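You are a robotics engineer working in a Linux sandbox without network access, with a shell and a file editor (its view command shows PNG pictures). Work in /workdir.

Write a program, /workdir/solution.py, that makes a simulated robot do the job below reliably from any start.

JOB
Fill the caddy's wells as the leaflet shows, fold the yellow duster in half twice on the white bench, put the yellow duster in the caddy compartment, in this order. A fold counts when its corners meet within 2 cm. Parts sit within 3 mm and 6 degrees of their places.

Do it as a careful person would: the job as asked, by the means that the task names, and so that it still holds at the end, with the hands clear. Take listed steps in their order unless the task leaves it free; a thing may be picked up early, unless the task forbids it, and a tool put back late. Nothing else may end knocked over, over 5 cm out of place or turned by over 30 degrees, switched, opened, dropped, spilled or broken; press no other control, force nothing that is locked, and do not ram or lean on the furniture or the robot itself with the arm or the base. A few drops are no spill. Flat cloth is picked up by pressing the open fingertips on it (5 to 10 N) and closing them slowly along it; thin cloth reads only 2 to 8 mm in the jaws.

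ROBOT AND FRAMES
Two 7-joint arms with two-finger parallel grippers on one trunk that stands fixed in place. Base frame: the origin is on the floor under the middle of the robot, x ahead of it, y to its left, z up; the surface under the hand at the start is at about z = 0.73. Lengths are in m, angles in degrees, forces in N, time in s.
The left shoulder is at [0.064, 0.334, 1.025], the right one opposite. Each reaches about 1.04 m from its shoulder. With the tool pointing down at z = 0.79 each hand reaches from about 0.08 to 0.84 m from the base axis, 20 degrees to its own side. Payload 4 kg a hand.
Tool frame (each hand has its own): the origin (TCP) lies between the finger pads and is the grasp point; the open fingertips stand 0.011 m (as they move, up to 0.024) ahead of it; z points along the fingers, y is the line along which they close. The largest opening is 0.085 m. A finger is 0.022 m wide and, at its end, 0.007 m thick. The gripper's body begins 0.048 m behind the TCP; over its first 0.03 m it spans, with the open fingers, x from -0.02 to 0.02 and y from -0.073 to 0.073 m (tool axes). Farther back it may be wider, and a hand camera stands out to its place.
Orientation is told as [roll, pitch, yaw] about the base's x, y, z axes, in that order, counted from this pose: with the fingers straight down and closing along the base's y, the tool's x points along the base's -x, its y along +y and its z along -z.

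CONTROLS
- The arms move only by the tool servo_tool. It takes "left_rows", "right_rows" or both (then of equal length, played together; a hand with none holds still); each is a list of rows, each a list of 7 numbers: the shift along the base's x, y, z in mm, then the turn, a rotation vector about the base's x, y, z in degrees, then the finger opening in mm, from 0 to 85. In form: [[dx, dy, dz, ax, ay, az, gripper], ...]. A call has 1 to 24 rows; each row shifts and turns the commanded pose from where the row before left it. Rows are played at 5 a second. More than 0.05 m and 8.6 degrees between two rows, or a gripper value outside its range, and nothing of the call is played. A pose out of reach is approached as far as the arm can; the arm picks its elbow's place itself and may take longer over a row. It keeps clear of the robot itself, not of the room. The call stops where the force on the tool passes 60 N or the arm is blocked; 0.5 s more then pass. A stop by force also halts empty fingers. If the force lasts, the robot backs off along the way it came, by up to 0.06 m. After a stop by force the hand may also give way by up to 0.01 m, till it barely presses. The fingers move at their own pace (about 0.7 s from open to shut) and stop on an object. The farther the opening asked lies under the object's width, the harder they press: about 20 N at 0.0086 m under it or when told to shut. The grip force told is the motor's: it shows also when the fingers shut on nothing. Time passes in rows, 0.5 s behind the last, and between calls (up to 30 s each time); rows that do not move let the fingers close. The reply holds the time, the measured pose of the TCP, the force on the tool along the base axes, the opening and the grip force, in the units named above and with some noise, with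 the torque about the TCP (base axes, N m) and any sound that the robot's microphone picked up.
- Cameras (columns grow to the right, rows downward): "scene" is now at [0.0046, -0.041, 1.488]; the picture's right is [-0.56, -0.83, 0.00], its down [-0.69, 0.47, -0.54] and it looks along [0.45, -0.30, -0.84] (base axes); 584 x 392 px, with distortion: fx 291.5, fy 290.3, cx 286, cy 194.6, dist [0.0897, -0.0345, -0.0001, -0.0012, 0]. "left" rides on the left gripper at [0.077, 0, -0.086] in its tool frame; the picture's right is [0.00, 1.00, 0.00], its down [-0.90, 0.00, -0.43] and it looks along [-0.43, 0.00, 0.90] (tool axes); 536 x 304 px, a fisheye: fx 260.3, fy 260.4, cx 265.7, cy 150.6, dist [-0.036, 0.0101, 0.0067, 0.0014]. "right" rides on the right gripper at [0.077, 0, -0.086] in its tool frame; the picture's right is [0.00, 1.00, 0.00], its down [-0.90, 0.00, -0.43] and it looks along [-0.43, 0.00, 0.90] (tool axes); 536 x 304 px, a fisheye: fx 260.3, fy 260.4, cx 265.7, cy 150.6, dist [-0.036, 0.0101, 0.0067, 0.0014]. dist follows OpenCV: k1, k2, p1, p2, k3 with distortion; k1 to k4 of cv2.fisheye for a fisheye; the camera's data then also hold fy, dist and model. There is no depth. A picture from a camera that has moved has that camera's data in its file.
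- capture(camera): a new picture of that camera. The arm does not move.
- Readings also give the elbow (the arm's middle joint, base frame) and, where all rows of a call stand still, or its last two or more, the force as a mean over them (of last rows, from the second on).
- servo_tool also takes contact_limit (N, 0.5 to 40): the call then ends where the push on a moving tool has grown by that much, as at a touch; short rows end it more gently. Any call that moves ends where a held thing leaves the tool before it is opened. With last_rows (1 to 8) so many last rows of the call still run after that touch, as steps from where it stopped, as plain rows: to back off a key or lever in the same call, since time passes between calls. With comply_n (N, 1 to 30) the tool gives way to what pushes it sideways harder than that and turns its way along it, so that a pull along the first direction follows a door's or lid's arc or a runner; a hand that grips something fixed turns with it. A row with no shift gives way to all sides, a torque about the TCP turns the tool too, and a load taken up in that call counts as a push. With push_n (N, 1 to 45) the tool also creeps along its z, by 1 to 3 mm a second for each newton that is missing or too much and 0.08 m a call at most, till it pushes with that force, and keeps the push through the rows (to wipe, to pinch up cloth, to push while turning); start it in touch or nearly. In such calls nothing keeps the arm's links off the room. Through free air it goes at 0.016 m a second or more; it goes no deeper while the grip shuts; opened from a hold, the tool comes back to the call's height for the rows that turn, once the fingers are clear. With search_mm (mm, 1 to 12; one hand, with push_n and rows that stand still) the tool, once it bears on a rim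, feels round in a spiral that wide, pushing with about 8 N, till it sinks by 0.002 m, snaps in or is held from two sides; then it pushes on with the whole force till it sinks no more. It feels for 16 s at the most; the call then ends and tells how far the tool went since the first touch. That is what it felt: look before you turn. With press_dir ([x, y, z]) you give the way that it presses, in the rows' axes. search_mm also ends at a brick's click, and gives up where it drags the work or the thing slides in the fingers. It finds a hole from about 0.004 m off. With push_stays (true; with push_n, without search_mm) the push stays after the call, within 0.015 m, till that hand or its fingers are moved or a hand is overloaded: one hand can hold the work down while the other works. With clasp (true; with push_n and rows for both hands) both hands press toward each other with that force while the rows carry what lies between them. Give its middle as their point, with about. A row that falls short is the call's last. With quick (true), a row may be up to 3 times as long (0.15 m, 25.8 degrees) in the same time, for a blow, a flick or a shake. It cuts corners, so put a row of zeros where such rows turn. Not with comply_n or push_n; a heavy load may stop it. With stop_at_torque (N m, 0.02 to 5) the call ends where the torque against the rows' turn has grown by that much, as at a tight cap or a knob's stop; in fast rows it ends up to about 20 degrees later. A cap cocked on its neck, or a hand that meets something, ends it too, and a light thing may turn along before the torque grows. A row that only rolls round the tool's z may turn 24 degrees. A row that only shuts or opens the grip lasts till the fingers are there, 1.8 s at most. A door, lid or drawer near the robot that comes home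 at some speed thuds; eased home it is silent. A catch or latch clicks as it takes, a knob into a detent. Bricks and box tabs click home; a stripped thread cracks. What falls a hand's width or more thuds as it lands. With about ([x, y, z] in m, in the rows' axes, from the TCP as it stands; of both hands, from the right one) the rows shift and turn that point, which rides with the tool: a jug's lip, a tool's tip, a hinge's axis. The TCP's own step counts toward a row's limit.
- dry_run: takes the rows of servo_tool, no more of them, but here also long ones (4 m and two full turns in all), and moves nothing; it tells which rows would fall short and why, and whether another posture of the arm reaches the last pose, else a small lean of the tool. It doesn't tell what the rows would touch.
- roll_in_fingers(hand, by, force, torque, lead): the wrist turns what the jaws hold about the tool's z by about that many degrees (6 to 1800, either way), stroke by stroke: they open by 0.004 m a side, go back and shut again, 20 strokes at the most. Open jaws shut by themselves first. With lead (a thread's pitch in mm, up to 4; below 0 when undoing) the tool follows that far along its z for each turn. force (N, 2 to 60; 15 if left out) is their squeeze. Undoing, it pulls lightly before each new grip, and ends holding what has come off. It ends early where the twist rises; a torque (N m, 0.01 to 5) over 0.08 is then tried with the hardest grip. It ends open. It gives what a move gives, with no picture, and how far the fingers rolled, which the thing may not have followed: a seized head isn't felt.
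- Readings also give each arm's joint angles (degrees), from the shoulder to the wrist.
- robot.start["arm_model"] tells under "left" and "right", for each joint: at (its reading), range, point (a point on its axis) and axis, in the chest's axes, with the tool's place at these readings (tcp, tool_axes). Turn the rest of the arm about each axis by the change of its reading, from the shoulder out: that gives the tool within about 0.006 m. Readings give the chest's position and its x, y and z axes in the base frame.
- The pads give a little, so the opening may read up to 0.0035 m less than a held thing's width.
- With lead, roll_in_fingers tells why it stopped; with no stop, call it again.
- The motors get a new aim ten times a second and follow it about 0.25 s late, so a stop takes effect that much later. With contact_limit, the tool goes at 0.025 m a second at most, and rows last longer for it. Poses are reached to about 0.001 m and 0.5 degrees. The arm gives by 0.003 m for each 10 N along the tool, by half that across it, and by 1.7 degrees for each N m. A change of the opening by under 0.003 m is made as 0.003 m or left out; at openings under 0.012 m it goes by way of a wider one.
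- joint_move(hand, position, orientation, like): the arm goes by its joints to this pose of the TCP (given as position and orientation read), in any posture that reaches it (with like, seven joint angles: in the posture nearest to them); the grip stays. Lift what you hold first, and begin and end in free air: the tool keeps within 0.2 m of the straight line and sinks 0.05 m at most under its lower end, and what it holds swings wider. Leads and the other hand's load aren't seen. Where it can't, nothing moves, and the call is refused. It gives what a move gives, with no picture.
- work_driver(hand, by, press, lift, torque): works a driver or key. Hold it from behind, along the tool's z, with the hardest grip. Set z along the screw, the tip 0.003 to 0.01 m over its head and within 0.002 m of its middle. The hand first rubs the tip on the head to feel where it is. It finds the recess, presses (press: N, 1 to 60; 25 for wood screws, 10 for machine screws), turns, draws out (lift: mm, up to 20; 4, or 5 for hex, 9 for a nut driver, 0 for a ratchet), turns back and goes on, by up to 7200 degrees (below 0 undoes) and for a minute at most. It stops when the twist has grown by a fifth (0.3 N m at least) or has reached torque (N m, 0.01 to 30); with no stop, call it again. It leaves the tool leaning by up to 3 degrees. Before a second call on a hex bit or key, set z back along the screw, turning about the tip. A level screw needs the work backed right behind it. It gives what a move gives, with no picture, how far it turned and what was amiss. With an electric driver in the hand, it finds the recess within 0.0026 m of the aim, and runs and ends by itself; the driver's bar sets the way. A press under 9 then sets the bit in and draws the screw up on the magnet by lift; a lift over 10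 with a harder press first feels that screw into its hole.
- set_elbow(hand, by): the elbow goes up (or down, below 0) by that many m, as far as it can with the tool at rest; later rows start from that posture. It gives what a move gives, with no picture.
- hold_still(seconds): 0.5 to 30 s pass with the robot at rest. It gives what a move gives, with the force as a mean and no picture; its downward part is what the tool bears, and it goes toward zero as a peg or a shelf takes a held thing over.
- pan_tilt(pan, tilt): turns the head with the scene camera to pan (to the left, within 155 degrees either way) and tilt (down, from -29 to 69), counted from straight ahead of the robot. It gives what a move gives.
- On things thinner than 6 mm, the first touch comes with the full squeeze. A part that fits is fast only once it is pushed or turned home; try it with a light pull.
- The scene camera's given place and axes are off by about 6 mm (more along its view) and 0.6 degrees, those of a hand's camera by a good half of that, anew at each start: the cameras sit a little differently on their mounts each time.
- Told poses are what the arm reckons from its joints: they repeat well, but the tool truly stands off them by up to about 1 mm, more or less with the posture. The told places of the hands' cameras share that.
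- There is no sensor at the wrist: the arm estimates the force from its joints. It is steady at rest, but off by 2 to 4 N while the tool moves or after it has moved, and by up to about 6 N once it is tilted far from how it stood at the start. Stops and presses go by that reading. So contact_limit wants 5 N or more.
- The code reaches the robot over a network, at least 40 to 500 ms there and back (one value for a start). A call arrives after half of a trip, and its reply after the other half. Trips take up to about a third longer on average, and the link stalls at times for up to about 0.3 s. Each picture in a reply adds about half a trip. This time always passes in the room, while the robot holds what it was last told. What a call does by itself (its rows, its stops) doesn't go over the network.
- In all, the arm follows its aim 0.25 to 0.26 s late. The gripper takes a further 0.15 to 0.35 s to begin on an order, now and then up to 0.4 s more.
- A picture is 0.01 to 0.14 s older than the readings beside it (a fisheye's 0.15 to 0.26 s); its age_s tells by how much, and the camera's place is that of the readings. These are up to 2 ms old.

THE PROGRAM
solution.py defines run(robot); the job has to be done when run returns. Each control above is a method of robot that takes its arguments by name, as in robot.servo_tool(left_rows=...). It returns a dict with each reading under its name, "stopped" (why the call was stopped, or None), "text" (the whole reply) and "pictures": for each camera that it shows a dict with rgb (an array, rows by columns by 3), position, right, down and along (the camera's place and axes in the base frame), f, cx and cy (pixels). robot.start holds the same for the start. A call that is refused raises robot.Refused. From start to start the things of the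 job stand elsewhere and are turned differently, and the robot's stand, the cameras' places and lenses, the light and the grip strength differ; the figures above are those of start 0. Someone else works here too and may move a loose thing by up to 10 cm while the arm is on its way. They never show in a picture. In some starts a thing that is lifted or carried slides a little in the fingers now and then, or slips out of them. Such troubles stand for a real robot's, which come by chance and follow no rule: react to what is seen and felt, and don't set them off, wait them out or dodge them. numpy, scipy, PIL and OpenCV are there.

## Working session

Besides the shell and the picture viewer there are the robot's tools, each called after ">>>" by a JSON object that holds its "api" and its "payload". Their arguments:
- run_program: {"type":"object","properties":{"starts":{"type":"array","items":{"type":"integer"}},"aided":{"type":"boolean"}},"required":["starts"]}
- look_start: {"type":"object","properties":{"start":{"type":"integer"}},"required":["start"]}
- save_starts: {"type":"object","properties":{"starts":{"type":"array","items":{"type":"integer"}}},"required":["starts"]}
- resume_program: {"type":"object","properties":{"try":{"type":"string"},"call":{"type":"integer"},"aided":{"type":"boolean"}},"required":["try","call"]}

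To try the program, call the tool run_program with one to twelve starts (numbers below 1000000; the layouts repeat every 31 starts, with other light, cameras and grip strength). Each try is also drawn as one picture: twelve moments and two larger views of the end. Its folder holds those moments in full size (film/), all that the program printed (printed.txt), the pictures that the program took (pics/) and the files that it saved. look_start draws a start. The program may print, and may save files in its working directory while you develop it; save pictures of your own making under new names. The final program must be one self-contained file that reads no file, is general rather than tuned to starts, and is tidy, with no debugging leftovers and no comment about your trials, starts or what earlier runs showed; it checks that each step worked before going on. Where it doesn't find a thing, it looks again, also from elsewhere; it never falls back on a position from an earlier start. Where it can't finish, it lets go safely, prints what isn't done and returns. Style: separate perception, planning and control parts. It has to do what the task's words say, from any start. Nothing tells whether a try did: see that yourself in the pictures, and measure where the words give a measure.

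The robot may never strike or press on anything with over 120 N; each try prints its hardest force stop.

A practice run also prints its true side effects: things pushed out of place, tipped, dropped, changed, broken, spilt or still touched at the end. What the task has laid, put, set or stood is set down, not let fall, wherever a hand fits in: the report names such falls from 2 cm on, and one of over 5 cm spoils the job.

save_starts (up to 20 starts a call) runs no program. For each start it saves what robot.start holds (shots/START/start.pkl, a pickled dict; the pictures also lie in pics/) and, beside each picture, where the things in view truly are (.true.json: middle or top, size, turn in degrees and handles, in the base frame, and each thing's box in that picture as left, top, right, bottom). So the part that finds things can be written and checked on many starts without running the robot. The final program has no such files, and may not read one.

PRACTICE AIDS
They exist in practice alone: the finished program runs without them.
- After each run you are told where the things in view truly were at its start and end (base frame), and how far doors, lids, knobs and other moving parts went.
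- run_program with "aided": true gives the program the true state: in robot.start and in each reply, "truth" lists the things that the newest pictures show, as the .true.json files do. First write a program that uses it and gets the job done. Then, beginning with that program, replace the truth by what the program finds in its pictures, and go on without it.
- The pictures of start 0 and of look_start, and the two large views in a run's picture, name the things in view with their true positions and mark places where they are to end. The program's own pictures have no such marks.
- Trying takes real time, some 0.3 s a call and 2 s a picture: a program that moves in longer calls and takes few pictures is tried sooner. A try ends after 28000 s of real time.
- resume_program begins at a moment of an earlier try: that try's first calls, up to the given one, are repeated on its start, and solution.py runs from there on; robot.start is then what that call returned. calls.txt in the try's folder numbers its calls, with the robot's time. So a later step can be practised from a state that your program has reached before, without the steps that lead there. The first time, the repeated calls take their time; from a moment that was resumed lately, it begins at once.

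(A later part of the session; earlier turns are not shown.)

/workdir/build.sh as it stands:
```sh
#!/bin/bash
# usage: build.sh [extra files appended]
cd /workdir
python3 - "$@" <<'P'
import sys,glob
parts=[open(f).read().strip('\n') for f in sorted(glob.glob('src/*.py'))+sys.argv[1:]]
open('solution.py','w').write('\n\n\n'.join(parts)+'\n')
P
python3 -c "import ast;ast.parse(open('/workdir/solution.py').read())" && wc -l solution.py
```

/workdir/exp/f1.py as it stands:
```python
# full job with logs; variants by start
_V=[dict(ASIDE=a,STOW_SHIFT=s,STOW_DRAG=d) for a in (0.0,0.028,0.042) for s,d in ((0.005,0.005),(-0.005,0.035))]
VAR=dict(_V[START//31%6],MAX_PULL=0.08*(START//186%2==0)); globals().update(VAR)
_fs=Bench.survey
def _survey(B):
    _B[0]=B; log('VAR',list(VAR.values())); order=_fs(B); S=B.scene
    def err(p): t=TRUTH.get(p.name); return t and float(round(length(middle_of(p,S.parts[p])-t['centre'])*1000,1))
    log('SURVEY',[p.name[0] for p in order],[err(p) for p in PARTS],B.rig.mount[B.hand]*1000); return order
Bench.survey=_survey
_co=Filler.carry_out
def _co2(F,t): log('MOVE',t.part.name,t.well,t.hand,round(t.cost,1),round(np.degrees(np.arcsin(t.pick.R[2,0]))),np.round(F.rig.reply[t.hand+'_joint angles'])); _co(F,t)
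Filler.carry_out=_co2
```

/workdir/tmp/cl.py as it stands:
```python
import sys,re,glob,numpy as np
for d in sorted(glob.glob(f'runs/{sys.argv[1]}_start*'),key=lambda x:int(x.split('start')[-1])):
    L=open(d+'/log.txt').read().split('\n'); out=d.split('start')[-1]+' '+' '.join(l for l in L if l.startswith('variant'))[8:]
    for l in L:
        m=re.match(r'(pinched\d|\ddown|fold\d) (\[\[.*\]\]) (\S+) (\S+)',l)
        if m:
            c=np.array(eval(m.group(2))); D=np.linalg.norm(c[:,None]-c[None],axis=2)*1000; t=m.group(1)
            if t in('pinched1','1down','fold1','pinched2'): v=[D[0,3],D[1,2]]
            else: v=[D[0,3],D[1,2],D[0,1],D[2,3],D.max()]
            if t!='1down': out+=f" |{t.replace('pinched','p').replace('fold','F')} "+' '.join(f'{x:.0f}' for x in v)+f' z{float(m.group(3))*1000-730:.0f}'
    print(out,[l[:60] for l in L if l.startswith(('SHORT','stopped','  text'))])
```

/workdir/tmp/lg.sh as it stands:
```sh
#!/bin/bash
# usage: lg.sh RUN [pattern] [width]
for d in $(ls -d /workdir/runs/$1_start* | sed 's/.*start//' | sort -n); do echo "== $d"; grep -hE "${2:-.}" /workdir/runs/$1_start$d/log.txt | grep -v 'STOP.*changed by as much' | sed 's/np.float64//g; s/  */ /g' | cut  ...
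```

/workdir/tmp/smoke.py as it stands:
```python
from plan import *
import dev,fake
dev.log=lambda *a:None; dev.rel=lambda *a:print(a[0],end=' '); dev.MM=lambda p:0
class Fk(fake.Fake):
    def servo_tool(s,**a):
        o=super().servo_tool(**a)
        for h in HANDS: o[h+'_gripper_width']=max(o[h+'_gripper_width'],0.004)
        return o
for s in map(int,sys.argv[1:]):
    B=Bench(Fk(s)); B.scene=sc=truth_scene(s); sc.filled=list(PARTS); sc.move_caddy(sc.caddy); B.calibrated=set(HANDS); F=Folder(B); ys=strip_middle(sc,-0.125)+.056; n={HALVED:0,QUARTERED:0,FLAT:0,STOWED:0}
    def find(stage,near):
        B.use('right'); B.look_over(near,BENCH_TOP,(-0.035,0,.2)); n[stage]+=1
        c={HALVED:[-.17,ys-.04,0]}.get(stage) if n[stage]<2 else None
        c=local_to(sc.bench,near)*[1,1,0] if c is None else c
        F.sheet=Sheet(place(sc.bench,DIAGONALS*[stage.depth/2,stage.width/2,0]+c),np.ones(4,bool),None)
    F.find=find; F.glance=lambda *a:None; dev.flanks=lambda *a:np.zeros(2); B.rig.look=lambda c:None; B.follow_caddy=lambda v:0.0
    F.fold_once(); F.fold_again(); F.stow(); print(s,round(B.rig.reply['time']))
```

```bash
cd /workdir; sed -i '/^_V=/d; /^VAR=/d; s/log(.VAR.,list(VAR.values())); //' exp/f1.py; ./build.sh exp/dbg.py exp/cl.py exp/f1.py; python3 tmp/smoke.py 2>&1 | tail -5
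```

```text
2620 solution.py
```

>>> {"api": "run_program", "payload": {"starts": [81,120,130,156,51,7,11,15,18,21,22,28], "aided": true}}

```text
start 81: the program ran to its end; ended at 492 s after 336 calls; force stops 0; side effects: none; picture: runs/037_start81/film.png
truly, at the start (base frame, m): wooden caddy middle [0.511, -0.021, 0.752], turned 147.0 degrees; green wax pot middle [0.523, 0.328, 0.752], turned 32.0 degrees; orange polish bottle middle [0.632, 0.134, 0.777], turned -131.0 degrees; blue polish bottle middle [0.45, 0.202, 0.777], turned 92.0 degrees; white swab tube middle [0.557, 0.286, 0.764], turned 134.0 degrees; red buffing brush middle [0.759, 0.035, 0.766], turned -139.0 degrees; yellow duster middle [0.723, -0.131, 0.73], its own corners [[0.54, -0.129, 0.731], [0.713, -0.308, 0.731], [0.897, -0.135, 0.731], [0.723, 0.045, 0.731]], 100% lying open; white bench top [0.689, 0.014, 0.73], turned -45.0 degrees; caddy compartment top [0.526, 0.001, 0.745], turned 147.0 degrees; polishing project board middle [0.494, 0.074, 0.734], turned -45.0 degrees; polishing kit leaflet middle [0.801, 0.169, 0.863], turned -45.0 degrees; door lever middle [0.538, 0.625, 1.021], turned to -0.0 degrees (shut 0.0, open 40.0)
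truly, at the end (base frame, m): wooden caddy middle [0.511, -0.021, 0.752], turned 147.0 degrees; green wax pot middle [0.537, -0.147, 0.769], turned -8.0 degrees; orange polish bottle middle [0.493, -0.119, 0.785], turned -150.0 degrees; blue polish bottle middle [0.452, -0.093, 0.785], turned 131.0 degrees; white swab tube middle [0.415, -0.068, 0.781], turned 93.0 degrees; red buffing brush middle [0.38, -0.045, 0.783], turned -168.0 degrees; yellow duster middle [0.535, 0.003, 0.751], its own corners [[0.559, -0.08, 0.747], [0.557, -0.079, 0.747], [0.556, -0.074, 0.746], [0.556, -0.071, 0.748]], 27% lying open; white bench top [0.689, 0.014, 0.73], turned -45.0 degrees; caddy compartment top [0.526, 0.001, 0.745], turned 147.0 degrees; door lever middle [0.538, 0.625, 1.021], turned to -0.0 degrees (shut 0.0, open 40.0); polishing project board middle [0.494, 0.074, 0.734], turned -45.0 degrees; light switch rocker middle [0.766, 0.342, 1.193], turned to 7.0 degrees (shut -7.0, open 7.0); door middle [0.334, 0.829, 0.999], turned to 0.0 degrees (shut 0.0, open 100.0)
truly, parts that move: door lever turns from 0 (shut) to 40 (open) degrees: -0 at the start, -0 to -0 on the way, -0 at the end; door turns from 0 (shut) to 100 (open) degrees: 0 at the start, 0 to 0 on the way, 0 at the end; light switch rocker turns from -7 (shut) to 7 (open) degrees: 7 at the start, 7 to 7 on the way, 7 at the end
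Done.

start 120: the program ran to its end; ended at 603 s after 387 calls; force stops 0; side effects: none; picture: runs/037_start120/film.png
truly, at the start (base frame, m): wooden caddy middle [0.359, -0.147, 0.752], turned -90.0 degrees; green wax pot middle [0.537, 0.001, 0.756], turned 56.0 degrees; orange polish bottle middle [0.516, -0.116, 0.777], turned -138.0 degrees; blue polish bottle middle [0.641, -0.031, 0.768], turned 103.0 degrees; white swab tube middle [0.532, -0.234, 0.773], turned -52.0 degrees; red buffing brush middle [0.546, -0.335, 0.767], turned 66.0 degrees; yellow duster middle [0.419, -0.453, 0.73], its own corners [[0.291, -0.323, 0.731], [0.287, -0.572, 0.731], [0.539, -0.579, 0.731], [0.543, -0.329, 0.73]], 100% lying open; white bench top [0.497, -0.327, 0.73], turned -90.0 degrees; caddy compartment top [0.333, -0.147, 0.745], turned -90.0 degrees; door middle [0.822, 0.5, 0.999], turned to 0.0 degrees (shut 0.0, open 100.0); door lever middle [0.822, 0.212, 1.021], turned to -0.0 degrees (shut 0.0, open 40.0); polishing kit leaflet middle [0.686, -0.297, 0.863], turned -90.0 degrees; primer can middle [0.717, -0.627, 0.809], turned -105.0 degrees; polishing project board middle [0.402, -0.147, 0.734], turned -90.0 degrees
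truly, at the end (base frame, m): wooden caddy middle [0.359, -0.147, 0.752], turned -90.0 degrees; green wax pot middle [0.451, -0.056, 0.769], turned 47.0 degrees; orange polish bottle middle [0.452, -0.109, 0.785], turned 122.0 degrees; blue polish bottle middle [0.452, -0.157, 0.785], turned -66.0 degrees; white swab tube middle [0.451, -0.201, 0.781], turned -41.0 degrees; red buffing brush middle [0.451, -0.244, 0.783], turned 76.0 degrees; yellow duster middle [0.32, -0.15, 0.753], its own corners [[0.268, -0.221, 0.747], [0.27, -0.217, 0.747], [0.271, -0.212, 0.746], [0.274, -0.213, 0.749]], 25% lying open; white bench top [0.497, -0.327, 0.73], turned -90.0 degrees; caddy compartment top [0.333, -0.147, 0.745], turned -90.0 degrees
truly, parts that move: door turns from 0 (shut) to 100 (open) degrees: 0 at the start, 0 to 0 on the way, 0 at the end; door lever turns from 0 (shut) to 40 (open) degrees: -0 at the start, -0 to -0 on the way, -0 at the end; light switch rocker turns from -7 (shut) to 7 (open) degrees: 7 at the start, 7 to 7 on the way, 7 at the end
Done.

start 130: the program ran to its end; ended at 579 s after 401 calls; force stops 0; side effects: none; picture: runs/037_start130/film.png
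truly, at the start (base frame, m): wooden caddy middle [0.395, 0.069, 0.752], turned -139.0 degrees; green wax pot middle [0.518, 0.237, 0.761], turned -45.0 degrees; orange polish bottle middle [0.68, 0.077, 0.744], turned 38.0 degrees; blue polish bottle middle [0.637, 0.041, 0.768], turned -30.0 degrees; white swab tube middle [0.513, 0.354, 0.764], turned 151.0 degrees; red buffing brush middle [0.574, 0.421, 0.766], turned 15.0 degrees; yellow duster middle [0.696, -0.146, 0.73], its own corners [[0.514, -0.165, 0.731], [0.707, -0.323, 0.731], [0.869, -0.13, 0.731], [0.676, 0.027, 0.731]], 100% lying open; white bench top [0.653, 0.049, 0.73], turned -45.0 degrees; caddy compartment top [0.378, 0.089, 0.745], turned -139.0 degrees; polishing project board middle [0.459, 0.11, 0.734], turned -45.0 degrees; light switch rocker middle [0.731, 0.377, 1.193], turned to 7.0 degrees (shut -7.0, open 7.0); polishing kit leaflet middle [0.766, 0.204, 0.863], turned -45.0 degrees; door lever middle [0.503, 0.66, 1.021], turned to -0.0 degrees (shut 0.0, open 40.0)
truly, at the end (base frame, m): wooden caddy middle [0.395, 0.069, 0.752], turned -139.0 degrees; green wax pot middle [0.523, 0.059, 0.769], turned -70.0 degrees; orange polish bottle middle [0.484, 0.024, 0.785], turned -35.0 degrees; blue polish bottle middle [0.447, -0.007, 0.785], turned -63.0 degrees; white swab tube middle [0.414, -0.037, 0.781], turned 101.0 degrees; red buffing brush middle [0.383, -0.064, 0.783], turned 15.0 degrees; yellow duster middle [0.37, 0.088, 0.751], its own corners [[0.285, 0.084, 0.747], [0.284, 0.088, 0.747], [0.288, 0.09, 0.746], [0.296, 0.084, 0.749]], 26% lying open; white bench top [0.653, 0.049, 0.73], turned -45.0 degrees; caddy compartment top [0.378, 0.088, 0.745],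 turned -139.0 degrees; door lever middle [0.503, 0.66, 1.021], turned to -0.0 degrees (shut 0.0, open 40.0); polishing project board middle [0.459, 0.11, 0.734], turned -45.0 degrees; light switch rocker middle [0.731, 0.377, 1.193], turned to 7.0 degrees (shut -7.0, open 7.0)
truly, parts that move: light switch rocker turns from -7 (shut) to 7 (open) degrees: 7 at the start, 7 to 7 on the way, 7 at the end; door lever turns from 0 (shut) to 40 (open) degrees: -0 at the start, -0 to -0 on the way, -0 at the end
Done.

start 156: the program ran to its end; ended at 597 s after 328 calls; force stops 0; side effects: none; picture: runs/037_start156/film.png
truly, at the start (base frame, m): wooden caddy middle [0.352, -0.287, 0.752], turned 88.0 degrees; green wax pot middle [0.541, -0.376, 0.752], turned 41.0 degrees; orange polish bottle middle [0.411, -0.096, 0.777], turned -179.0 degrees; blue polish bottle middle [0.642, -0.033, 0.768], turned 83.0 degrees; white swab tube middle [0.521, -0.048, 0.764], turned -32.0 degrees; red buffing brush middle [0.354, -0.093, 0.775], turned -44.0 degrees; yellow duster middle [0.419, -0.504, 0.73], its own corners [[0.291, -0.373, 0.731], [0.286, -0.622, 0.731], [0.539, -0.629, 0.731], [0.543, -0.38, 0.73]], 100% lying open; white bench top [0.497, -0.377, 0.73], turned -90.0 degrees; caddy compartment top [0.378, -0.288, 0.745], turned 88.0 degrees; primer can middle [0.717, -0.677, 0.809], turned -105.0 degrees; polishing kit leaflet middle [0.686, -0.347, 0.863], turned -90.0 degrees; polishing project board middle [0.385, -0.198, 0.734], turned -88.0 degrees; silicone tub middle [0.697, -0.857, 0.78], turned -76.0 degrees
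truly, at the end (base frame, m): wooden caddy middle [0.352, -0.293, 0.752], turned 86.0 degrees; green wax pot middle [0.254, -0.376, 0.769], turned 8.0 degrees; orange polish bottle middle [0.258, -0.324, 0.785], turned 28.0 degrees; blue polish bottle middle [0.261, -0.276, 0.785], turned 56.0 degrees; white swab tube middle [0.264, -0.232, 0.781], turned -52.0 degrees; red buffing brush middle [0.267, -0.191, 0.783], turned -63.0 degrees; yellow duster middle [0.382, -0.303, 0.751], its own corners [[0.324, -0.365, 0.748], [0.324, -0.363, 0.747], [0.328, -0.361, 0.746], [0.33, -0.358, 0.749]], 26% lying open; white bench top [0.497, -0.377, 0.73], turned -90.0 degrees; caddy compartment top [0.378, -0.295, 0.745], turned 86.0 degrees
truly, parts that move: light switch rocker turns from -7 (shut) to 7 (open) degrees: 7 at the start, 7 to 7 on the way, 7 at the end; door lever turns from 0 (shut) to 40 (open) degrees: -0 at the start, -0 to -0 on the way, -0 at the end
Done.

start 51: the program ran to its end; ended at 720 s after 418 calls; force stops 0; side effects: none; picture: runs/037_start51/film.png
truly, at the start (base frame, m): wooden caddy middle [0.439, -0.015, 0.752], turned -43.0 degrees; green wax pot middle [0.544, 0.252, 0.752], turned 138.0 degrees; orange polish bottle middle [0.613, 0.067, 0.777], turned 123.0 degrees; blue polish bottle middle [0.68, -0.008, 0.744], turned 39.0 degrees; white swab tube middle [0.676, -0.042, 0.764], turned 30.0 degrees; red buffing brush middle [0.564, 0.108, 0.775], turned -43.0 degrees; yellow duster middle [0.723, -0.202, 0.73], its own corners [[0.54, -0.2, 0.731], [0.713, -0.379, 0.731], [0.897, -0.205, 0.731], [0.723, -0.026, 0.731]], 100% lying open; white bench top [0.689, -0.057, 0.73], turned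 -45.0 degrees; caddy compartment top [0.421, -0.034, 0.745], turned -43.0 degrees; polishing project board middle [0.468, 0.017, 0.734], turned -43.0 degrees; polishing kit leaflet middle [0.801, 0.098, 0.863], turned -45.0 degrees
truly, at the end (base frame, m): wooden caddy middle [0.439, -0.015, 0.752], turned -43.0 degrees; green wax pot middle [0.436, 0.113, 0.769], turned 118.0 degrees; orange polish bottle middle [0.474, 0.078, 0.785], turned 4.0 degrees; blue polish bottle middle [0.509, 0.045, 0.785], turned 82.0 degrees; white swab tube middle [0.541, 0.015, 0.781], turned 33.0 degrees; red buffing brush middle [0.572, -0.014, 0.783], turned -62.0 degrees; yellow duster middle [0.421, -0.04, 0.752], its own corners [[0.436, -0.125, 0.748], [0.432, -0.124, 0.747], [0.431, -0.119, 0.746], [0.428, -0.115, 0.749]], 26% lying open; white bench top [0.689, -0.057, 0.73], turned -45.0 degrees; caddy compartment top [0.421, -0.034, 0.745], turned -43.0 degrees; door lever middle [0.538, 0.554, 1.021], turned to -0.0 degrees (shut 0.0, open 40.0); polishing project board middle [0.468, 0.017, 0.734], turned -43.0 degrees
truly, parts that move: door lever turns from 0 (shut) to 40 (open) degrees: -0 at the start, -0 to -0 on the way, -0 at the end; light switch rocker turns from -7 (shut) to 7 (open) degrees: 7 at the start, 7 to 7 on the way, 7 at the end
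Done.

start 7: the program ran to its end; ended at 515 s after 313 calls; force stops 0; side effects: none; picture: runs/037_start7/film.png
truly, at the start (base frame, m): wooden caddy middle [0.445, 0.058, 0.752], turned -44.0 degrees; green wax pot middle [0.743, 0.022, 0.753], turned -23.0 degrees; orange polish bottle middle [0.685, 0.061, 0.768], turned -157.0 degrees; blue polish bottle middle [0.476, 0.245, 0.777], turned -67.0 degrees; white swab tube middle [0.607, 0.146, 0.773], turned -44.0 degrees; red buffing brush middle [0.582, 0.331, 0.766], turned -157.0 degrees; yellow duster middle [0.723, -0.131, 0.73], its own corners [[0.54, -0.129, 0.731], [0.713, -0.308, 0.731], [0.897, -0.135, 0.731], [0.723, 0.045, 0.73]], 100% lying open; white bench top [0.689, 0.014, 0.73], turned -45.0 degrees; caddy compartment top [0.427, 0.04, 0.745], turned -44.0 degrees; polishing project board middle [0.474, 0.09, 0.734], turned -44.0 degrees; polishing kit leaflet middle [0.801, 0.169, 0.863], turned -45.0 degrees; door lever middle [0.538, 0.625, 1.021], turned to -0.0 degrees (shut 0.0, open 40.0)
truly, at the end (base frame, m): wooden caddy middle [0.445, 0.058, 0.752], turned -44.0 degrees; green wax pot middle [0.443, 0.187, 0.769], turned -44.0 degrees; orange polish bottle middle [0.481, 0.151, 0.785], turned 94.0 degrees; blue polish bottle middle [0.515, 0.118, 0.785], turned -107.0 degrees; white swab tube middle [0.548, 0.088, 0.781], turned -63.0 degrees; red buffing brush middle [0.578, 0.058, 0.783], turned 33.0 degrees; yellow duster middle [0.429, 0.03, 0.751], its own corners [[0.434, -0.055, 0.747], [0.449, -0.052, 0.747], [0.447, -0.05, 0.746], [0.434, -0.046, 0.748]], 27% lying open; white bench top [0.689, 0.014, 0.73], turned -45.0 degrees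; caddy compartment top [0.427, 0.039, 0.745], turned -44.0 degrees; door lever middle [0.538, 0.625, 1.021], turned to -0.0 degrees (shut 0.0, open 40.0); polishing project board middle [0.475, 0.09, 0.734], turned -44.0 degrees; light switch rocker middle [0.766, 0.342, 1.193], turned to 7.0 degrees (shut -7.0, open 7.0); door middle [0.334, 0.829, 0.999], turned to 0.0 degrees (shut 0.0, open 100.0)
truly, parts that move: door lever turns from 0 (shut) to 40 (open) degrees: -0 at the start, -0 to -0 on the way, -0 at the end; door turns from 0 (shut) to 100 (open) degrees: 0 at the start, 0 to 0 on the way, 0 at the end; light switch rocker turns from -7 (shut) to 7 (open) degrees: 7 at the start, 7 to 7 on the way, 7 at the end
Done.

start 11: the program ran to its end; ended at 482 s after 325 calls; force stops 0; side effects: none; picture: runs/037_start11/film.png
truly, at the start (base frame, m): wooden caddy middle [0.47, 0.041, 0.752], turned -47.0 degrees; green wax pot middle [0.585, 0.163, 0.761], turned 26.0 degrees; orange polish bottle middle [0.525, 0.231, 0.777], turned -22.0 degrees; blue polish bottle middle [0.543, 0.332, 0.768], turned 9.0 degrees; white swab tube middle [0.689, 0.002, 0.765], turned -78.0 degrees; red buffing brush middle [0.73, 0.052, 0.766], turned 40.0 degrees; yellow duster middle [0.723, -0.131, 0.73], its own corners [[0.54, -0.129, 0.731], [0.713, -0.308, 0.731], [0.897, -0.135, 0.731], [0.723, 0.044, 0.73]], 100% lying open; white bench top [0.689, 0.014, 0.73], turned -45.0 degrees; caddy compartment top [0.451, 0.023, 0.745], turned -47.0 degrees; polishing project board middle [0.501, 0.07, 0.734], turned -47.0 degrees; polishing kit leaflet middle [0.801, 0.169, 0.863], turned -45.0 degrees; door lever middle [0.538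, 0.625, 1.021], turned to -0.0 degrees (shut 0.0, open 40.0)
truly, at the end (base frame, m): wooden caddy middle [0.47, 0.041, 0.752], turned -47.0 degrees; green wax pot middle [0.477, 0.169, 0.769], turned 21.0 degrees; orange polish bottle middle [0.512, 0.131, 0.785], turned -173.0 degrees; blue polish bottle middle [0.545, 0.096, 0.785], turned -43.0 degrees; white swab tube middle [0.575, 0.063, 0.781], turned 12.0 degrees; red buffing brush middle [0.604, 0.033, 0.783], turned 130.0 degrees; yellow duster middle [0.451, 0.014, 0.752], its own corners [[0.461, -0.07, 0.747], [0.457, -0.073, 0.747], [0.457, -0.07, 0.746], [0.461, -0.058, 0.749]], 26% lying open; white bench top [0.689, 0.014, 0.73], turned -45.0 degrees; caddy compartment top [0.451, 0.023, 0.745], turned -47.0 degrees; door lever middle [0.538, 0.625, 1.021], turned to -0.0 degrees (shut 0.0, open 40.0); polishing project board middle [0.501, 0.07, 0.734], turned -47.0 degrees; door middle [0.334, 0.829, 0.999], turned to 0.0 degrees (shut 0.0, open 100.0)
truly, parts that move: door lever turns from 0 (shut) to 40 (open) degrees: -0 at the start, -0 to -0 on the way, -0 at the end; door turns from 0 (shut) to 100 (open) degrees: 0 at the start, 0 to 0 on the way, 0 at the end; light switch rocker turns from -7 (shut) to 7 (open) degrees: 7 at the start, 7 to 7 on the way, 7 at the end
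green wax pot: it is not where it was seen
Done.

start 15: the program ran to its end; ended at 620 s after 348 calls; force stops 0; side effects: none; picture: runs/037_start15/film.png
truly, at the start (base frame, m): wooden caddy middle [0.359, -0.147, 0.752], turned -90.0 degrees; green wax pot middle [0.605, -0.019, 0.752], turned -36.0 degrees; orange polish bottle middle [0.524, -0.181, 0.777], turned 101.0 degrees; blue polish bottle middle [0.529, 0.022, 0.768], turned 174.0 degrees; white swab tube middle [0.469, -0.312, 0.764], turned -154.0 degrees; red buffing brush middle [0.454, 0.012, 0.766], turned -55.0 degrees; yellow duster middle [0.419, -0.454, 0.73], its own corners [[0.291, -0.323, 0.731], [0.286, -0.572, 0.731], [0.539, -0.579, 0.731], [0.543, -0.33, 0.731]], 100% lying open; white bench top [0.497, -0.327, 0.73], turned -90.0 degrees; caddy compartment top [0.333, -0.147, 0.745], turned -90.0 degrees; polishing project board middle [0.402, -0.147, 0.734], turned -90.0 degrees; primer can middle [0.717, -0.627, 0.809], turned -105.0 degrees; polishing kit leaflet middle [0.686, -0.297, 0.863], turned -90.0 degrees
truly, at the end (base frame, m): wooden caddy middle [0.359, -0.147, 0.752], turned -90.0 degrees; green wax pot middle [0.451, -0.057, 0.769], turned -16.0 degrees; orange polish bottle middle [0.451, -0.109, 0.785], turned -28.0 degrees; blue polish bottle middle [0.452, -0.158, 0.785], turned 154.0 degrees; white swab tube middle [0.451, -0.202, 0.781], turned -166.0 degrees; red buffing brush middle [0.452, -0.243, 0.783], turned -75.0 degrees; yellow duster middle [0.321, -0.151, 0.752], its own corners [[0.269, -0.221, 0.747], [0.272, -0.217, 0.747], [0.275, -0.213, 0.746], [0.274, -0.213, 0.749]], 25% lying open; white bench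 top [0.497, -0.327, 0.73], turned -90.0 degrees; caddy compartment top [0.333, -0.147, 0.745], turned -90.0 degrees
truly, parts that move: door lever turns from 0 (shut) to 40 (open) degrees: -0 at the start, -0 to -0 on the way, -0 at the end
Done.

start 18: the program ran to its end; ended at 490 s after 316 calls; force stops 0; side effects: none; picture: runs/037_start18/film.png
truly, at the start (base frame, m): wooden caddy middle [0.409, 0.07, 0.752], turned -46.0 degrees; green wax pot middle [0.683, 0.08, 0.752], turned 112.0 degrees; orange polish bottle middle [0.57, 0.144, 0.777], turned -16.0 degrees; blue polish bottle middle [0.566, 0.379, 0.768], turned -81.0 degrees; white swab tube middle [0.508, 0.328, 0.764], turned -12.0 degrees; red buffing brush middle [0.463, 0.264, 0.775], turned 22.0 degrees; yellow duster middle [0.687, -0.095, 0.73], its own corners [[0.504, -0.093, 0.731], [0.678, -0.273, 0.731], [0.861, -0.099, 0.731], [0.688, 0.08, 0.73]], 100% lying open; white bench top [0.653, 0.049, 0.73], turned -45.0 degrees; caddy compartment top [0.39, 0.051, 0.745], turned -46.0 degrees; polishing project board middle [0.44, 0.099, 0.734], turned -46.0 degrees; polishing kit leaflet middle [0.766, 0.204, 0.863], turned -45.0 degrees; door lever middle [0.503, 0.66, 1.021], turned to -0.0 degrees (shut 0.0, open 40.0)
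truly, at the end (base frame, m): wooden caddy middle [0.409, 0.069, 0.752], turned -46.0 degrees; green wax pot middle [0.412, 0.198, 0.769], turned 113.0 degrees; orange polish bottle middle [0.45, 0.16, 0.785], turned -166.0 degrees; blue polish bottle middle [0.483, 0.126, 0.785], turned 129.0 degrees; white swab tube middle [0.513, 0.094, 0.781], turned -91.0 degrees; red buffing brush middle [0.542, 0.064, 0.783], turned -7.0 degrees; yellow duster middle [0.63, -0.167, 0.739], its own corners [[0.588, -0.204, 0.76], [0.591, -0.2, 0.769], [0.596, -0.199, 0.758], [0.588, -0.202, 0.757]], 25% lying open; white bench top [0.653, 0.049, 0.73], turned -45.0 degrees; caddy compartment top [0.39, 0.051, 0.745], turned -46.0 degrees; door lever middle [0.503, 0.66, 1.021], turned to -0.0 degrees (shut 0.0, open 40.0); polishing project board middle [0.44, 0.099, 0.734], turned -46.0 degrees
truly, parts that move: door lever turns from 0 (shut) to 40 (open) degrees: -0 at the start, -0 to -0 on the way, -0 at the end; light switch rocker turns from -7 (shut) to 7 (open) degrees: 7 at the start, 7 to 7 on the way, 7 at the end
Stopped: the caddy was not found
Not done: put it in the compartment

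start 21: the program ran to its end; ended at 480 s after 329 calls; force stops 0; side effects: none; picture: runs/037_start21/film.png
truly, at the start (base frame, m): wooden caddy middle [0.413, 0.077, 0.752], turned -45.0 degrees; green wax pot middle [0.507, 0.248, 0.761], turned -44.0 degrees; orange polish bottle middle [0.616, 0.138, 0.777], turned 50.0 degrees; blue polish bottle middle [0.558, 0.166, 0.777], turned -67.0 degrees; white swab tube middle [0.682, 0.038, 0.765], turned -12.0 degrees; red buffing brush middle [0.658, 0.092, 0.766], turned 158.0 degrees; yellow duster middle [0.687, -0.095, 0.73], its own corners [[0.504, -0.093, 0.731], [0.678, -0.273, 0.731], [0.861, -0.099, 0.731], [0.688, 0.08, 0.731]], 100% lying open; white bench top [0.653, 0.049, 0.73], turned -45.0 degrees; caddy compartment top [0.395, 0.058, 0.745], turned -45.0 degrees; polishing project board middle [0.444, 0.107, 0.734], turned -45.0 degrees; polishing kit leaflet middle [0.756, 0.201, 0.863], turned -45.0 degrees; door lever middle [0.503, 0.66, 1.021], turned to -0.0 degrees (shut 0.0, open 40.0)
truly, at the end (base frame, m): wooden caddy middle [0.414, 0.076, 0.752], turned -45.0 degrees; green wax pot middle [0.415, 0.206, 0.769], turned -55.0 degrees; orange polish bottle middle [0.452, 0.168, 0.785], turned -89.0 degrees; blue polish bottle middle [0.487, 0.134, 0.785], turned -87.0 degrees; white swab tube middle [0.518, 0.104, 0.781], turned -23.0 degrees; red buffing brush middle [0.548, 0.074, 0.783], turned 147.0 degrees; yellow duster middle [0.398, 0.049, 0.752], its own corners [[0.385, -0.038, 0.746], [0.41, -0.031, 0.747], [0.411, -0.028, 0.746], [0.39, -0.03, 0.748]], 26% lying open; white bench top [0.653, 0.049, 0.73], turned -45.0 degrees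; caddy compartment top [0.396, 0.058, 0.745], turned -45.0 degrees; door lever middle [0.503, 0.66, 1.021], turned to -0.0 degrees (shut 0.0, open 40.0); polishing project board middle [0.444, 0.107, 0.734], turned -45.0 degrees
truly, parts that move: door lever turns from 0 (shut) to 40 (open) degrees: -0 at the start, -0 to -0 on the way, -0 at the end; light switch rocker turns from -7 (shut) to 7 (open) degrees: 7 at the start, 7 to 7 on the way, 7 at the end
Done.

start 22: the program ran to its end; ended at 487 s after 315 calls; force stops 0; side effects: none; picture: runs/037_start22/film.png
truly, at the start (base frame, m): wooden caddy middle [0.43, 0.06, 0.752], turned -44.0 degrees; green wax pot middle [0.517, 0.219, 0.761], turned -44.0 degrees; orange polish bottle middle [0.64, 0.028, 0.768], turned -129.0 degrees; blue polish bottle middle [0.473, 0.261, 0.777], turned -44.0 degrees; white swab tube middle [0.5, 0.354, 0.764], turned 152.0 degrees; red buffing brush middle [0.65, 0.109, 0.775], turned -29.0 degrees; yellow duster middle [0.729, -0.136, 0.73], its own corners [[0.546, -0.127, 0.731], [0.713, -0.313, 0.731], [0.902, -0.146, 0.731], [0.736, 0.039, 0.731]], 100% lying open; white bench top [0.653, 0.049, 0.73], turned -45.0 degrees; caddy compartment top [0.412, 0.041, 0.745], turned -44.0 degrees; polishing kit leaflet middle [0.747, 0.199, 0.863], turned -45.0 degrees; polishing project board middle [0.46, 0.091, 0.734], turned -44.0 degrees; door lever middle [0.503, 0.66, 1.021], turned to -0.0 degrees (shut 0.0, open 40.0)
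truly, at the end (base frame, m): wooden caddy middle [0.43, 0.059, 0.752], turned -44.0 degrees; green wax pot middle [0.428, 0.189, 0.769], turned -53.0 degrees; orange polish bottle middle [0.467, 0.152, 0.785], turned 101.0 degrees; blue polish bottle middle [0.501, 0.118, 0.785], turned -65.0 degrees; white swab tube middle [0.533, 0.089, 0.781], turned 92.0 degrees; red buffing brush middle [0.564, 0.059, 0.783], turned -39.0 degrees; yellow duster middle [0.415, 0.032, 0.751], its own corners [[0.42, -0.054, 0.748], [0.422, -0.049, 0.747], [0.422, -0.046, 0.746], [0.419, -0.044, 0.749]], 26% lying open; white bench top [0.653, 0.049, 0.73], turned -45.0 degrees; caddy compartment top [0.412, 0.041, 0.745], turned -44.0 degrees; door lever middle [0.503, 0.66, 1.021], turned to -0.0 degrees (shut 0.0, open 40.0); light switch rocker middle [0.731, 0.377, 1.193], turned to 7.0 degrees (shut -7.0, open 7.0); polishing project board middle [0.46, 0.09, 0.734], turned -44.0 degrees; polishing kit leaflet middle [0.747, 0.199, 0.863], turned -45.0 degrees
truly, parts that move: door lever turns from 0 (shut) to 40 (open) degrees: -0 at the start, -0 to -0 on the way, -0 at the end; light switch rocker turns from -7 (shut) to 7 (open) degrees: 7 at the start, 7 to 7 on the way, 7 at the end
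Done.

start 28: the program ran to its end; ended at 652 s after 358 calls; force stops 0; side effects: none; picture: runs/037_start28/film.png
truly, at the start (base frame, m): wooden caddy middle [0.418, 0.131, 0.752], turned -135.0 degrees; green wax pot middle [0.509, 0.294, 0.761], turned 111.0 degrees; orange polish bottle middle [0.558, 0.24, 0.777], turned -136.0 degrees; blue polish bottle middle [0.447, 0.354, 0.777], turned -46.0 degrees; white swab tube middle [0.526, 0.382, 0.764], turned 10.0 degrees; red buffing brush middle [0.638, 0.127, 0.766], turned -71.0 degrees; yellow duster middle [0.687, -0.025, 0.73], its own corners [[0.504, -0.023, 0.731], [0.678, -0.202, 0.731], [0.861, -0.029, 0.731], [0.688, 0.151, 0.731]], 100% lying open; white bench top [0.653, 0.12, 0.73], turned -45.0 degrees; caddy compartment top [0.399, 0.15, 0.745], turned -135.0 degrees; polishing kit leaflet middle [0.766, 0.275, 0.863], turned -45.0 degrees; light switch rocker middle [0.731, 0.448, 1.193], turned to 7.0 degrees (shut -7.0, open 7.0); polishing project board middle [0.428, 0.184, 0.734], turned -46.0 degrees; door lever middle [0.503, 0.731, 1.021], turned to -0.0 degrees (shut 0.0, open 40.0)
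truly, at the end (base frame, m): wooden caddy middle [0.418, 0.131, 0.752], turned -135.0 degrees; green wax pot middle [0.546, 0.13, 0.769], turned 91.0 degrees; orange polish bottle middle [0.509, 0.093, 0.785], turned -27.0 degrees; blue polish bottle middle [0.476, 0.058, 0.785], turned -86.0 degrees; white swab tube middle [0.444, 0.027, 0.781], turned -70.0 degrees; red buffing brush middle [0.414, -0.003, 0.783], turned -91.0 degrees; yellow duster middle [0.388, 0.147, 0.751], its own corners [[0.297, 0.162, 0.746], [0.311, 0.128, 0.747], [0.314, 0.129, 0.746], [0.307, 0.159, 0.747]], 27% lying open; white bench top [0.653, 0.12, 0.73], turned -45.0 degrees; caddy compartment top [0.399, 0.149, 0.745], turned -135.0 degrees; door middle [0.298, 0.935, 0.999], turned to 0.0 degrees (shut 0.0, open 100.0); door lever middle [0.503, 0.731, 1.021], turned to -0.0 degrees (shut 0.0, open 40.0)
truly, parts that move: light switch rocker turns from -7 (shut) to 7 (open) degrees: 7 at the start, 7 to 7 on the way, 7 at the end; door lever turns from 0 (shut) to 40 (open) degrees: -0 at the start, -0 to -0 on the way, -0 at the end; door turns from 0 (shut) to 100 (open) degrees: 0 at the start, 0 to 0 on the way, 0 at the end
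Done.
```

```bash
cd /workdir; tmp/lg.sh 037 "FACES|LOW|REL swung|REL fold2|REL hang3|REL laid |REL end|STOW |EXC|SETBACK|CADDY" 125 | awk '/LOW|FACES/{n++} {print}' | grep -v "^ *[0-9.]* LOW" | sed 's/(-304 /(/'
```

```text
== 7
 373.9 REL swung (-325 -94 -1) (-77 -97 2) (-79 -97 1) (-326 -85 -2) max 250 top 11 gap 9
 379.6 FACES (-29) (18, -1, 0) [ 0.9996 -0.0278 0. ] -31
 416.1 REL fold2 (-162 -99 2) (-152 -87 2) (-155 -87 1) (-163 -89 3) max 15 top 20 
 454.3 FACES (-74) (18, -1, 12) [0.9978 0.0665 0. ] 14
 474.6 REL hang3 (-225 -37 150) (-225 -49 160) (-225 -50 156) (-224 -47 148) max 16 top 160 
 474.6 STOW 45 [-0.0133 0.9999 0. ] 50.42495772115194
 484.1 CADDY 0.7162959236504088
 493.4 REL laid (-235 148 34) (-222 142 41) (-221 144 38) (-226 149 33) max 16 top 41 
 505.6 REL end (-231 134 17) (-218 125 17) (-218 128 16) (-225 140 18) max 16 top 35 
== 11
 54.3 SETBACK it is not where it was seen
 353.1 REL swung (-326 -129 -6) (-77 -126 2) (-80 -126 1) (-328 -118 -7) max 251 top 11 gap 10
 357.8 FACES (-64) (18, -1, 0) [1. 0.0085 0. ] -19
 391.6 REL fold2 (-156 -126 3) (-157 -132 2) (-160 -131 1) (-159 -117 4) max 15 top 17 
 426.0 FACES (-79) (18, -1, 12) [0.9971 0.0759 0. ] 15
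 444.5 REL hang3 (-225 -50 156) (-228 -45 156) (-233 -47 152) (-223 -59 153) max 15 top 156 
 444.5 STOW 45 [0.0438 0.999 0. ] 50.42495772115194
 453.1 CADDY 0.7238055595221302
 461.9 REL laid (-225 118 38) (-227 118 37) (-226 120 34) (-215 121 35) max 13 top 44 
 473.4 REL end (-221 104 17) (-226 104 17) (-224 106 16) (-213 112 19) max 16 top 44 
== 15
 429.5 REL swung (-318 -230 0) (-68 -214 2) (-70 -212 1) (-319 -220 0) max 251 top 14 gap 10
 462.8 FACES (-191) (18, -1, 0) [0.9951 0.0992 0. ] 7
 504.1 REL fold2 (-70 -233 3) (-74 -232 2) (-77 -230 1) (-73 -226 4) max 8 top 16 
 549.9 FACES (-190) (18, -1, 0) [0.9971 0.076 0. ] 5
 572.2 REL hang3 (-226 -154 156) (-226 -156 152) (-227 -159 148) (-225 -162 152) max 9 top 156 
 572.2 STOW 45 [-0.0006 1. 0. ] 52.00000000000001
 582.5 CADDY 1.4718867259115331
 592.3 REL laid (-232 120 37) (-229 121 34) (-227 123 30) (-225 122 35) max 9 top 48 
 605.6 REL end (-230 108 17) (-227 112 17) (-224 116 16) (-225 116 19) max 10 top 45 
== 18
 307.2 REL swung (-318 -122 1) (-68 -105 2) (-71 -103 1) (-321 -112 0) max 253 top 11 gap 10
 336.5 FACES (-52) (18, -1, 0) [0.9991 0.0422 0. ] -30
 370.3 REL fold2 (-154 -114 1) (-149 -100 2) (-153 -98 1) (-156 -108 3) max 16 top 18 
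 425.4 FACES (-129) (18, -1, 12) [0.9981 0.0613 0. ] 14
 443.4 REL hang3 (-219 -90 148) (-225 -104 156) (-226 -104 151) (-221 -97 147) max 17 top 156 
 443.4 STOW 45 [0.026 0.9997 0. ] 50.42495772115194
 452.0 SETBACK the caddy was not found
 452.0 EXC Traceback (most recent call last): | File "solution.py", line 2520, in worked | step(*arguments) | ~~~~^^^^^^^^^^^
== 21
 306.3 REL swung (-319 -117 0) (-69 -104 2) (-72 -102 1) (-320 -109 -1) max 251 top 11 gap 7
 338.1 FACES (-49) (18, -1, 0) [0.9999 0.0161 0. ] -35
 371.4 REL fold2 (-158 -116 1) (-147 -94 2) (-151 -92 1) (-160 -110 2) max 25 top 16 
 426.8 FACES (-130) (18, -1, 12) [0.9982 0.0608 0. ] 14
 444.3 REL hang3 (-221 -86 144) (-224 -107 155) (-225 -110 152) (-221 -94 144) max 26 top 155 
 444.3 STOW 45 [0.0005 1. 0. ] 50.42495772115194
 452.7 CADDY 0.2898166628332482
 461.4 REL laid (-253 134 27) (-231 129 37) (-228 130 34) (-246 137 28) max 27 top 37 
 472.5 REL end (-252 129 16) (-229 116 17) (-227 117 16) (-243 131 18) max 28 top 36 
== 22
 326.3 REL swung (-318 -155 1) (-68 -139 2) (-70 -137 1) (-319 -142 0) max 251 top 12 gap 12
 360.1 FACES (-88) (18, -1, 0) [0.9996 0.0274 0. ] -24
 395.0 REL fold2 (-149 -149 3) (-151 -146 2) (-154 -144 1) (-152 -139 4) max 10 top 16 
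 430.7 FACES (-129) (18, -1, 12) [0.9903 0.1386 0. ] 20
 449.8 REL hang3 (-228 -89 155) (-228 -92 153) (-228 -95 150) (-226 -98 151) max 9 top 155 
 449.8 STOW 45 [-0.0188 0.9998 0. ] 50.42495772115194
 458.6 CADDY 0.846007480627218
 467.6 REL laid (-242 106 36) (-238 106 34) (-236 108 31) (-234 108 34) max 8 top 36 
 479.2 REL end (-241 93 18) (-236 95 17) (-233 97 16) (-234 101 19) max 10 top 35 
== 28
 409.0 REL swung (-319 -123 0) (-70 -109 2) (-72 -107 1) (-321 -113 -1) max 250 top 13 gap 10
 449.3 FACES (-56) (18, -1, 0) [0.9996 0.0265 0. ] -51
 493.2 REL fold2 (-159 -119 1) (-146 -86 2) (-151 -84 1) (-161 -109 2) max 36 top 21 
 584.2 FACES (-188) (18, -1, 12) [0.9955 0.0952 0. ] 14
 606.6 REL hang3 (-220 -135 145) (-225 -169 158) (-225 -171 157) (-217 -147 144) max 38 top 158 
 606.6 STOW 42 [ 1. -0.0082 0. ] 50.42495772115194
 617.0 CADDY 1.1753424562049146
 626.8 REL laid (-213 279 30) (-221 246 41) (-220 244 39) (-212 268 32) max 37 top 41 
 641.1 REL end (-222 278 16) (-236 244 17) (-233 242 16) (-217 268 17) max 37 top 34 
== 51
 517.2 REL swung (-319 -102 1) (-69 -88 2) (-73 -87 1) (-321 -91 0) max 252 top 14 gap 10
 552.6 FACES (-33) (18, -1, 0) [0.9993 0.0368 0. ] -5
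 592.8 REL fold2 (-149 -94 2) (-154 -97 2) (-157 -96 1) (-152 -87 3) max 11 top 17 
 658.9 FACES (-24) (18, -1, 0) [0.7994 0.6008 0. ] 35
 680.2 REL hang3 (-253 44 154) (-255 46 153) (-255 44 149) (-253 43 145) max 9 top 154 
 680.2 STOW 44 [-0.0315 0.9995 0. ] 52.00000000000001
 687.7 CADDY 1.4441762247738907
 697.5 REL laid (-234 145 35) (-234 147 32) (-232 149 28) (-231 152 27) max 11 top 36 
 710.9 REL end (-230 132 18) (-232 136 17) (-229 140 16) (-228 145 19) max 13 top 36 
== 81
 341.5 REL swung (-318 -216 1) (-68 -199 2) (-70 -196 1) (-319 -206 0) max 251 top 12 gap 10
 370.3 FACES (-147) (18, -1, 0) [0.9991 0.0415 0. ] 1
 403.5 REL fold2 (-147 -207 2) (-152 -209 2) (-155 -206 1) (-152 -199 4) max 10 top 17 
 437.7 FACES (-117) (18, -1, 0) [0.9916 0.1293 0. ] 4
 456.1 REL hang3 (-228 -79 155) (-228 -77 152) (-229 -81 148) (-226 -88 152) max 11 top 155 
 456.1 STOW 45 [-0.1994 0.9799 0. ] 52.00000000000001
 464.6 CADDY 0.24381010758304672
 473.4 REL laid (-162 38 36) (-163 39 31) (-161 41 28) (-157 41 34) max 9 top 36 
 484.2 REL end (-160 27 17) (-160 29 17) (-157 33 16) (-155 35 18) max 10 top 33 
== 120
 406.5 REL swung (-319 -228 1) (-69 -213 2) (-72 -212 1) (-321 -216 0) max 252 top 12 gap 12
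 461.3 FACES (-199) (18, -1, 0) [0.9866 0.1634 0. ] 11
 499.1 REL fold2 (-67 -227 3) (-72 -225 2) (-77 -224 1) (-70 -217 4) max 11 top 17 
 541.0 FACES (-191) (18, -1, 0) [0.9975 0.0712 0. ] 4
 561.0 REL hang3 (-228 -154 155) (-229 -156 150) (-230 -159 145) (-226 -164 151) max 11 top 155 
 561.0 STOW 45 [-0.0026 1. 0. ] 52.00000000000001
 570.2 CADDY 1.643507383795495
 579.5 REL laid (-232 119 37) (-230 121 33) (-229 123 28) (-225 121 35) max 10 top 60 
 591.4 REL end (-231 107 17) (-229 111 17) (-228 116 16) (-225 115 19) max 10 top 57 
== 130
 421.2 REL swung (-316 -159 1) (-67 -142 2) (-70 -141 1) (-318 -148 0) max 251 top 11 gap 11
 450.7 FACES (-93) (18, -1, 0) [0.9988 0.0483 0. ] -21
 484.9 REL fold2 (-147 -148 3) (-152 -153 2) (-154 -151 1) (-152 -139 4) max 14 top 17 
 519.8 FACES (-138) (18, -1, 12) [0.9926 0.1213 0. ] 20
 538.3 REL hang3 (-228 -103 155) (-229 -100 152) (-231 -102 151) (-226 -111 150) max 12 top 155 
 538.3 STOW 36 [ 0.9982 -0.0593 0. ] 44.7182037973971
 546.9 CADDY 2.072044468328401
 555.8 REL laid (-225 287 35) (-226 290 29) (-226 287 26) (-223 278 32) max 13 top 36 
 567.8 REL end (-239 284 17) (-237 288 17) (-233 287 16) (-231 277 19) max 13 top 36 
== 156
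 436.7 REL swung (-321 -217 -3) (-72 -204 2) (-73 -201 1) (-321 -209 -3) max 249 top 12 gap 8
 447.2 FACES (-152) (18, -1, 0) [0.999 0.0446 0. ] 4
 488.1 REL fold2 (-70 -204 2) (-73 -205 2) (-76 -203 1) (-74 -197 3) max 8 top 16 
 534.0 FACES (-142) (18, -1, 0) [0.9971 0.0759 0. ] 5
 555.7 REL hang3 (-226 -108 153) (-227 -107 151) (-227 -110 147) (-225 -115 150) max 8 top 153 
 555.7 STOW 45 [0.0639 0.998 0. ] 52.00000000000001
 565.7 CADDY 1.3553471328012776
 575.4 REL laid (-175 24 35) (-175 26 30) (-173 27 27) (-169 26 32) max 9 top 35 
 588.7 REL end (-174 12 18) (-174 14 17) (-170 16 16) (-168 19 19) max 9 top 36 
```

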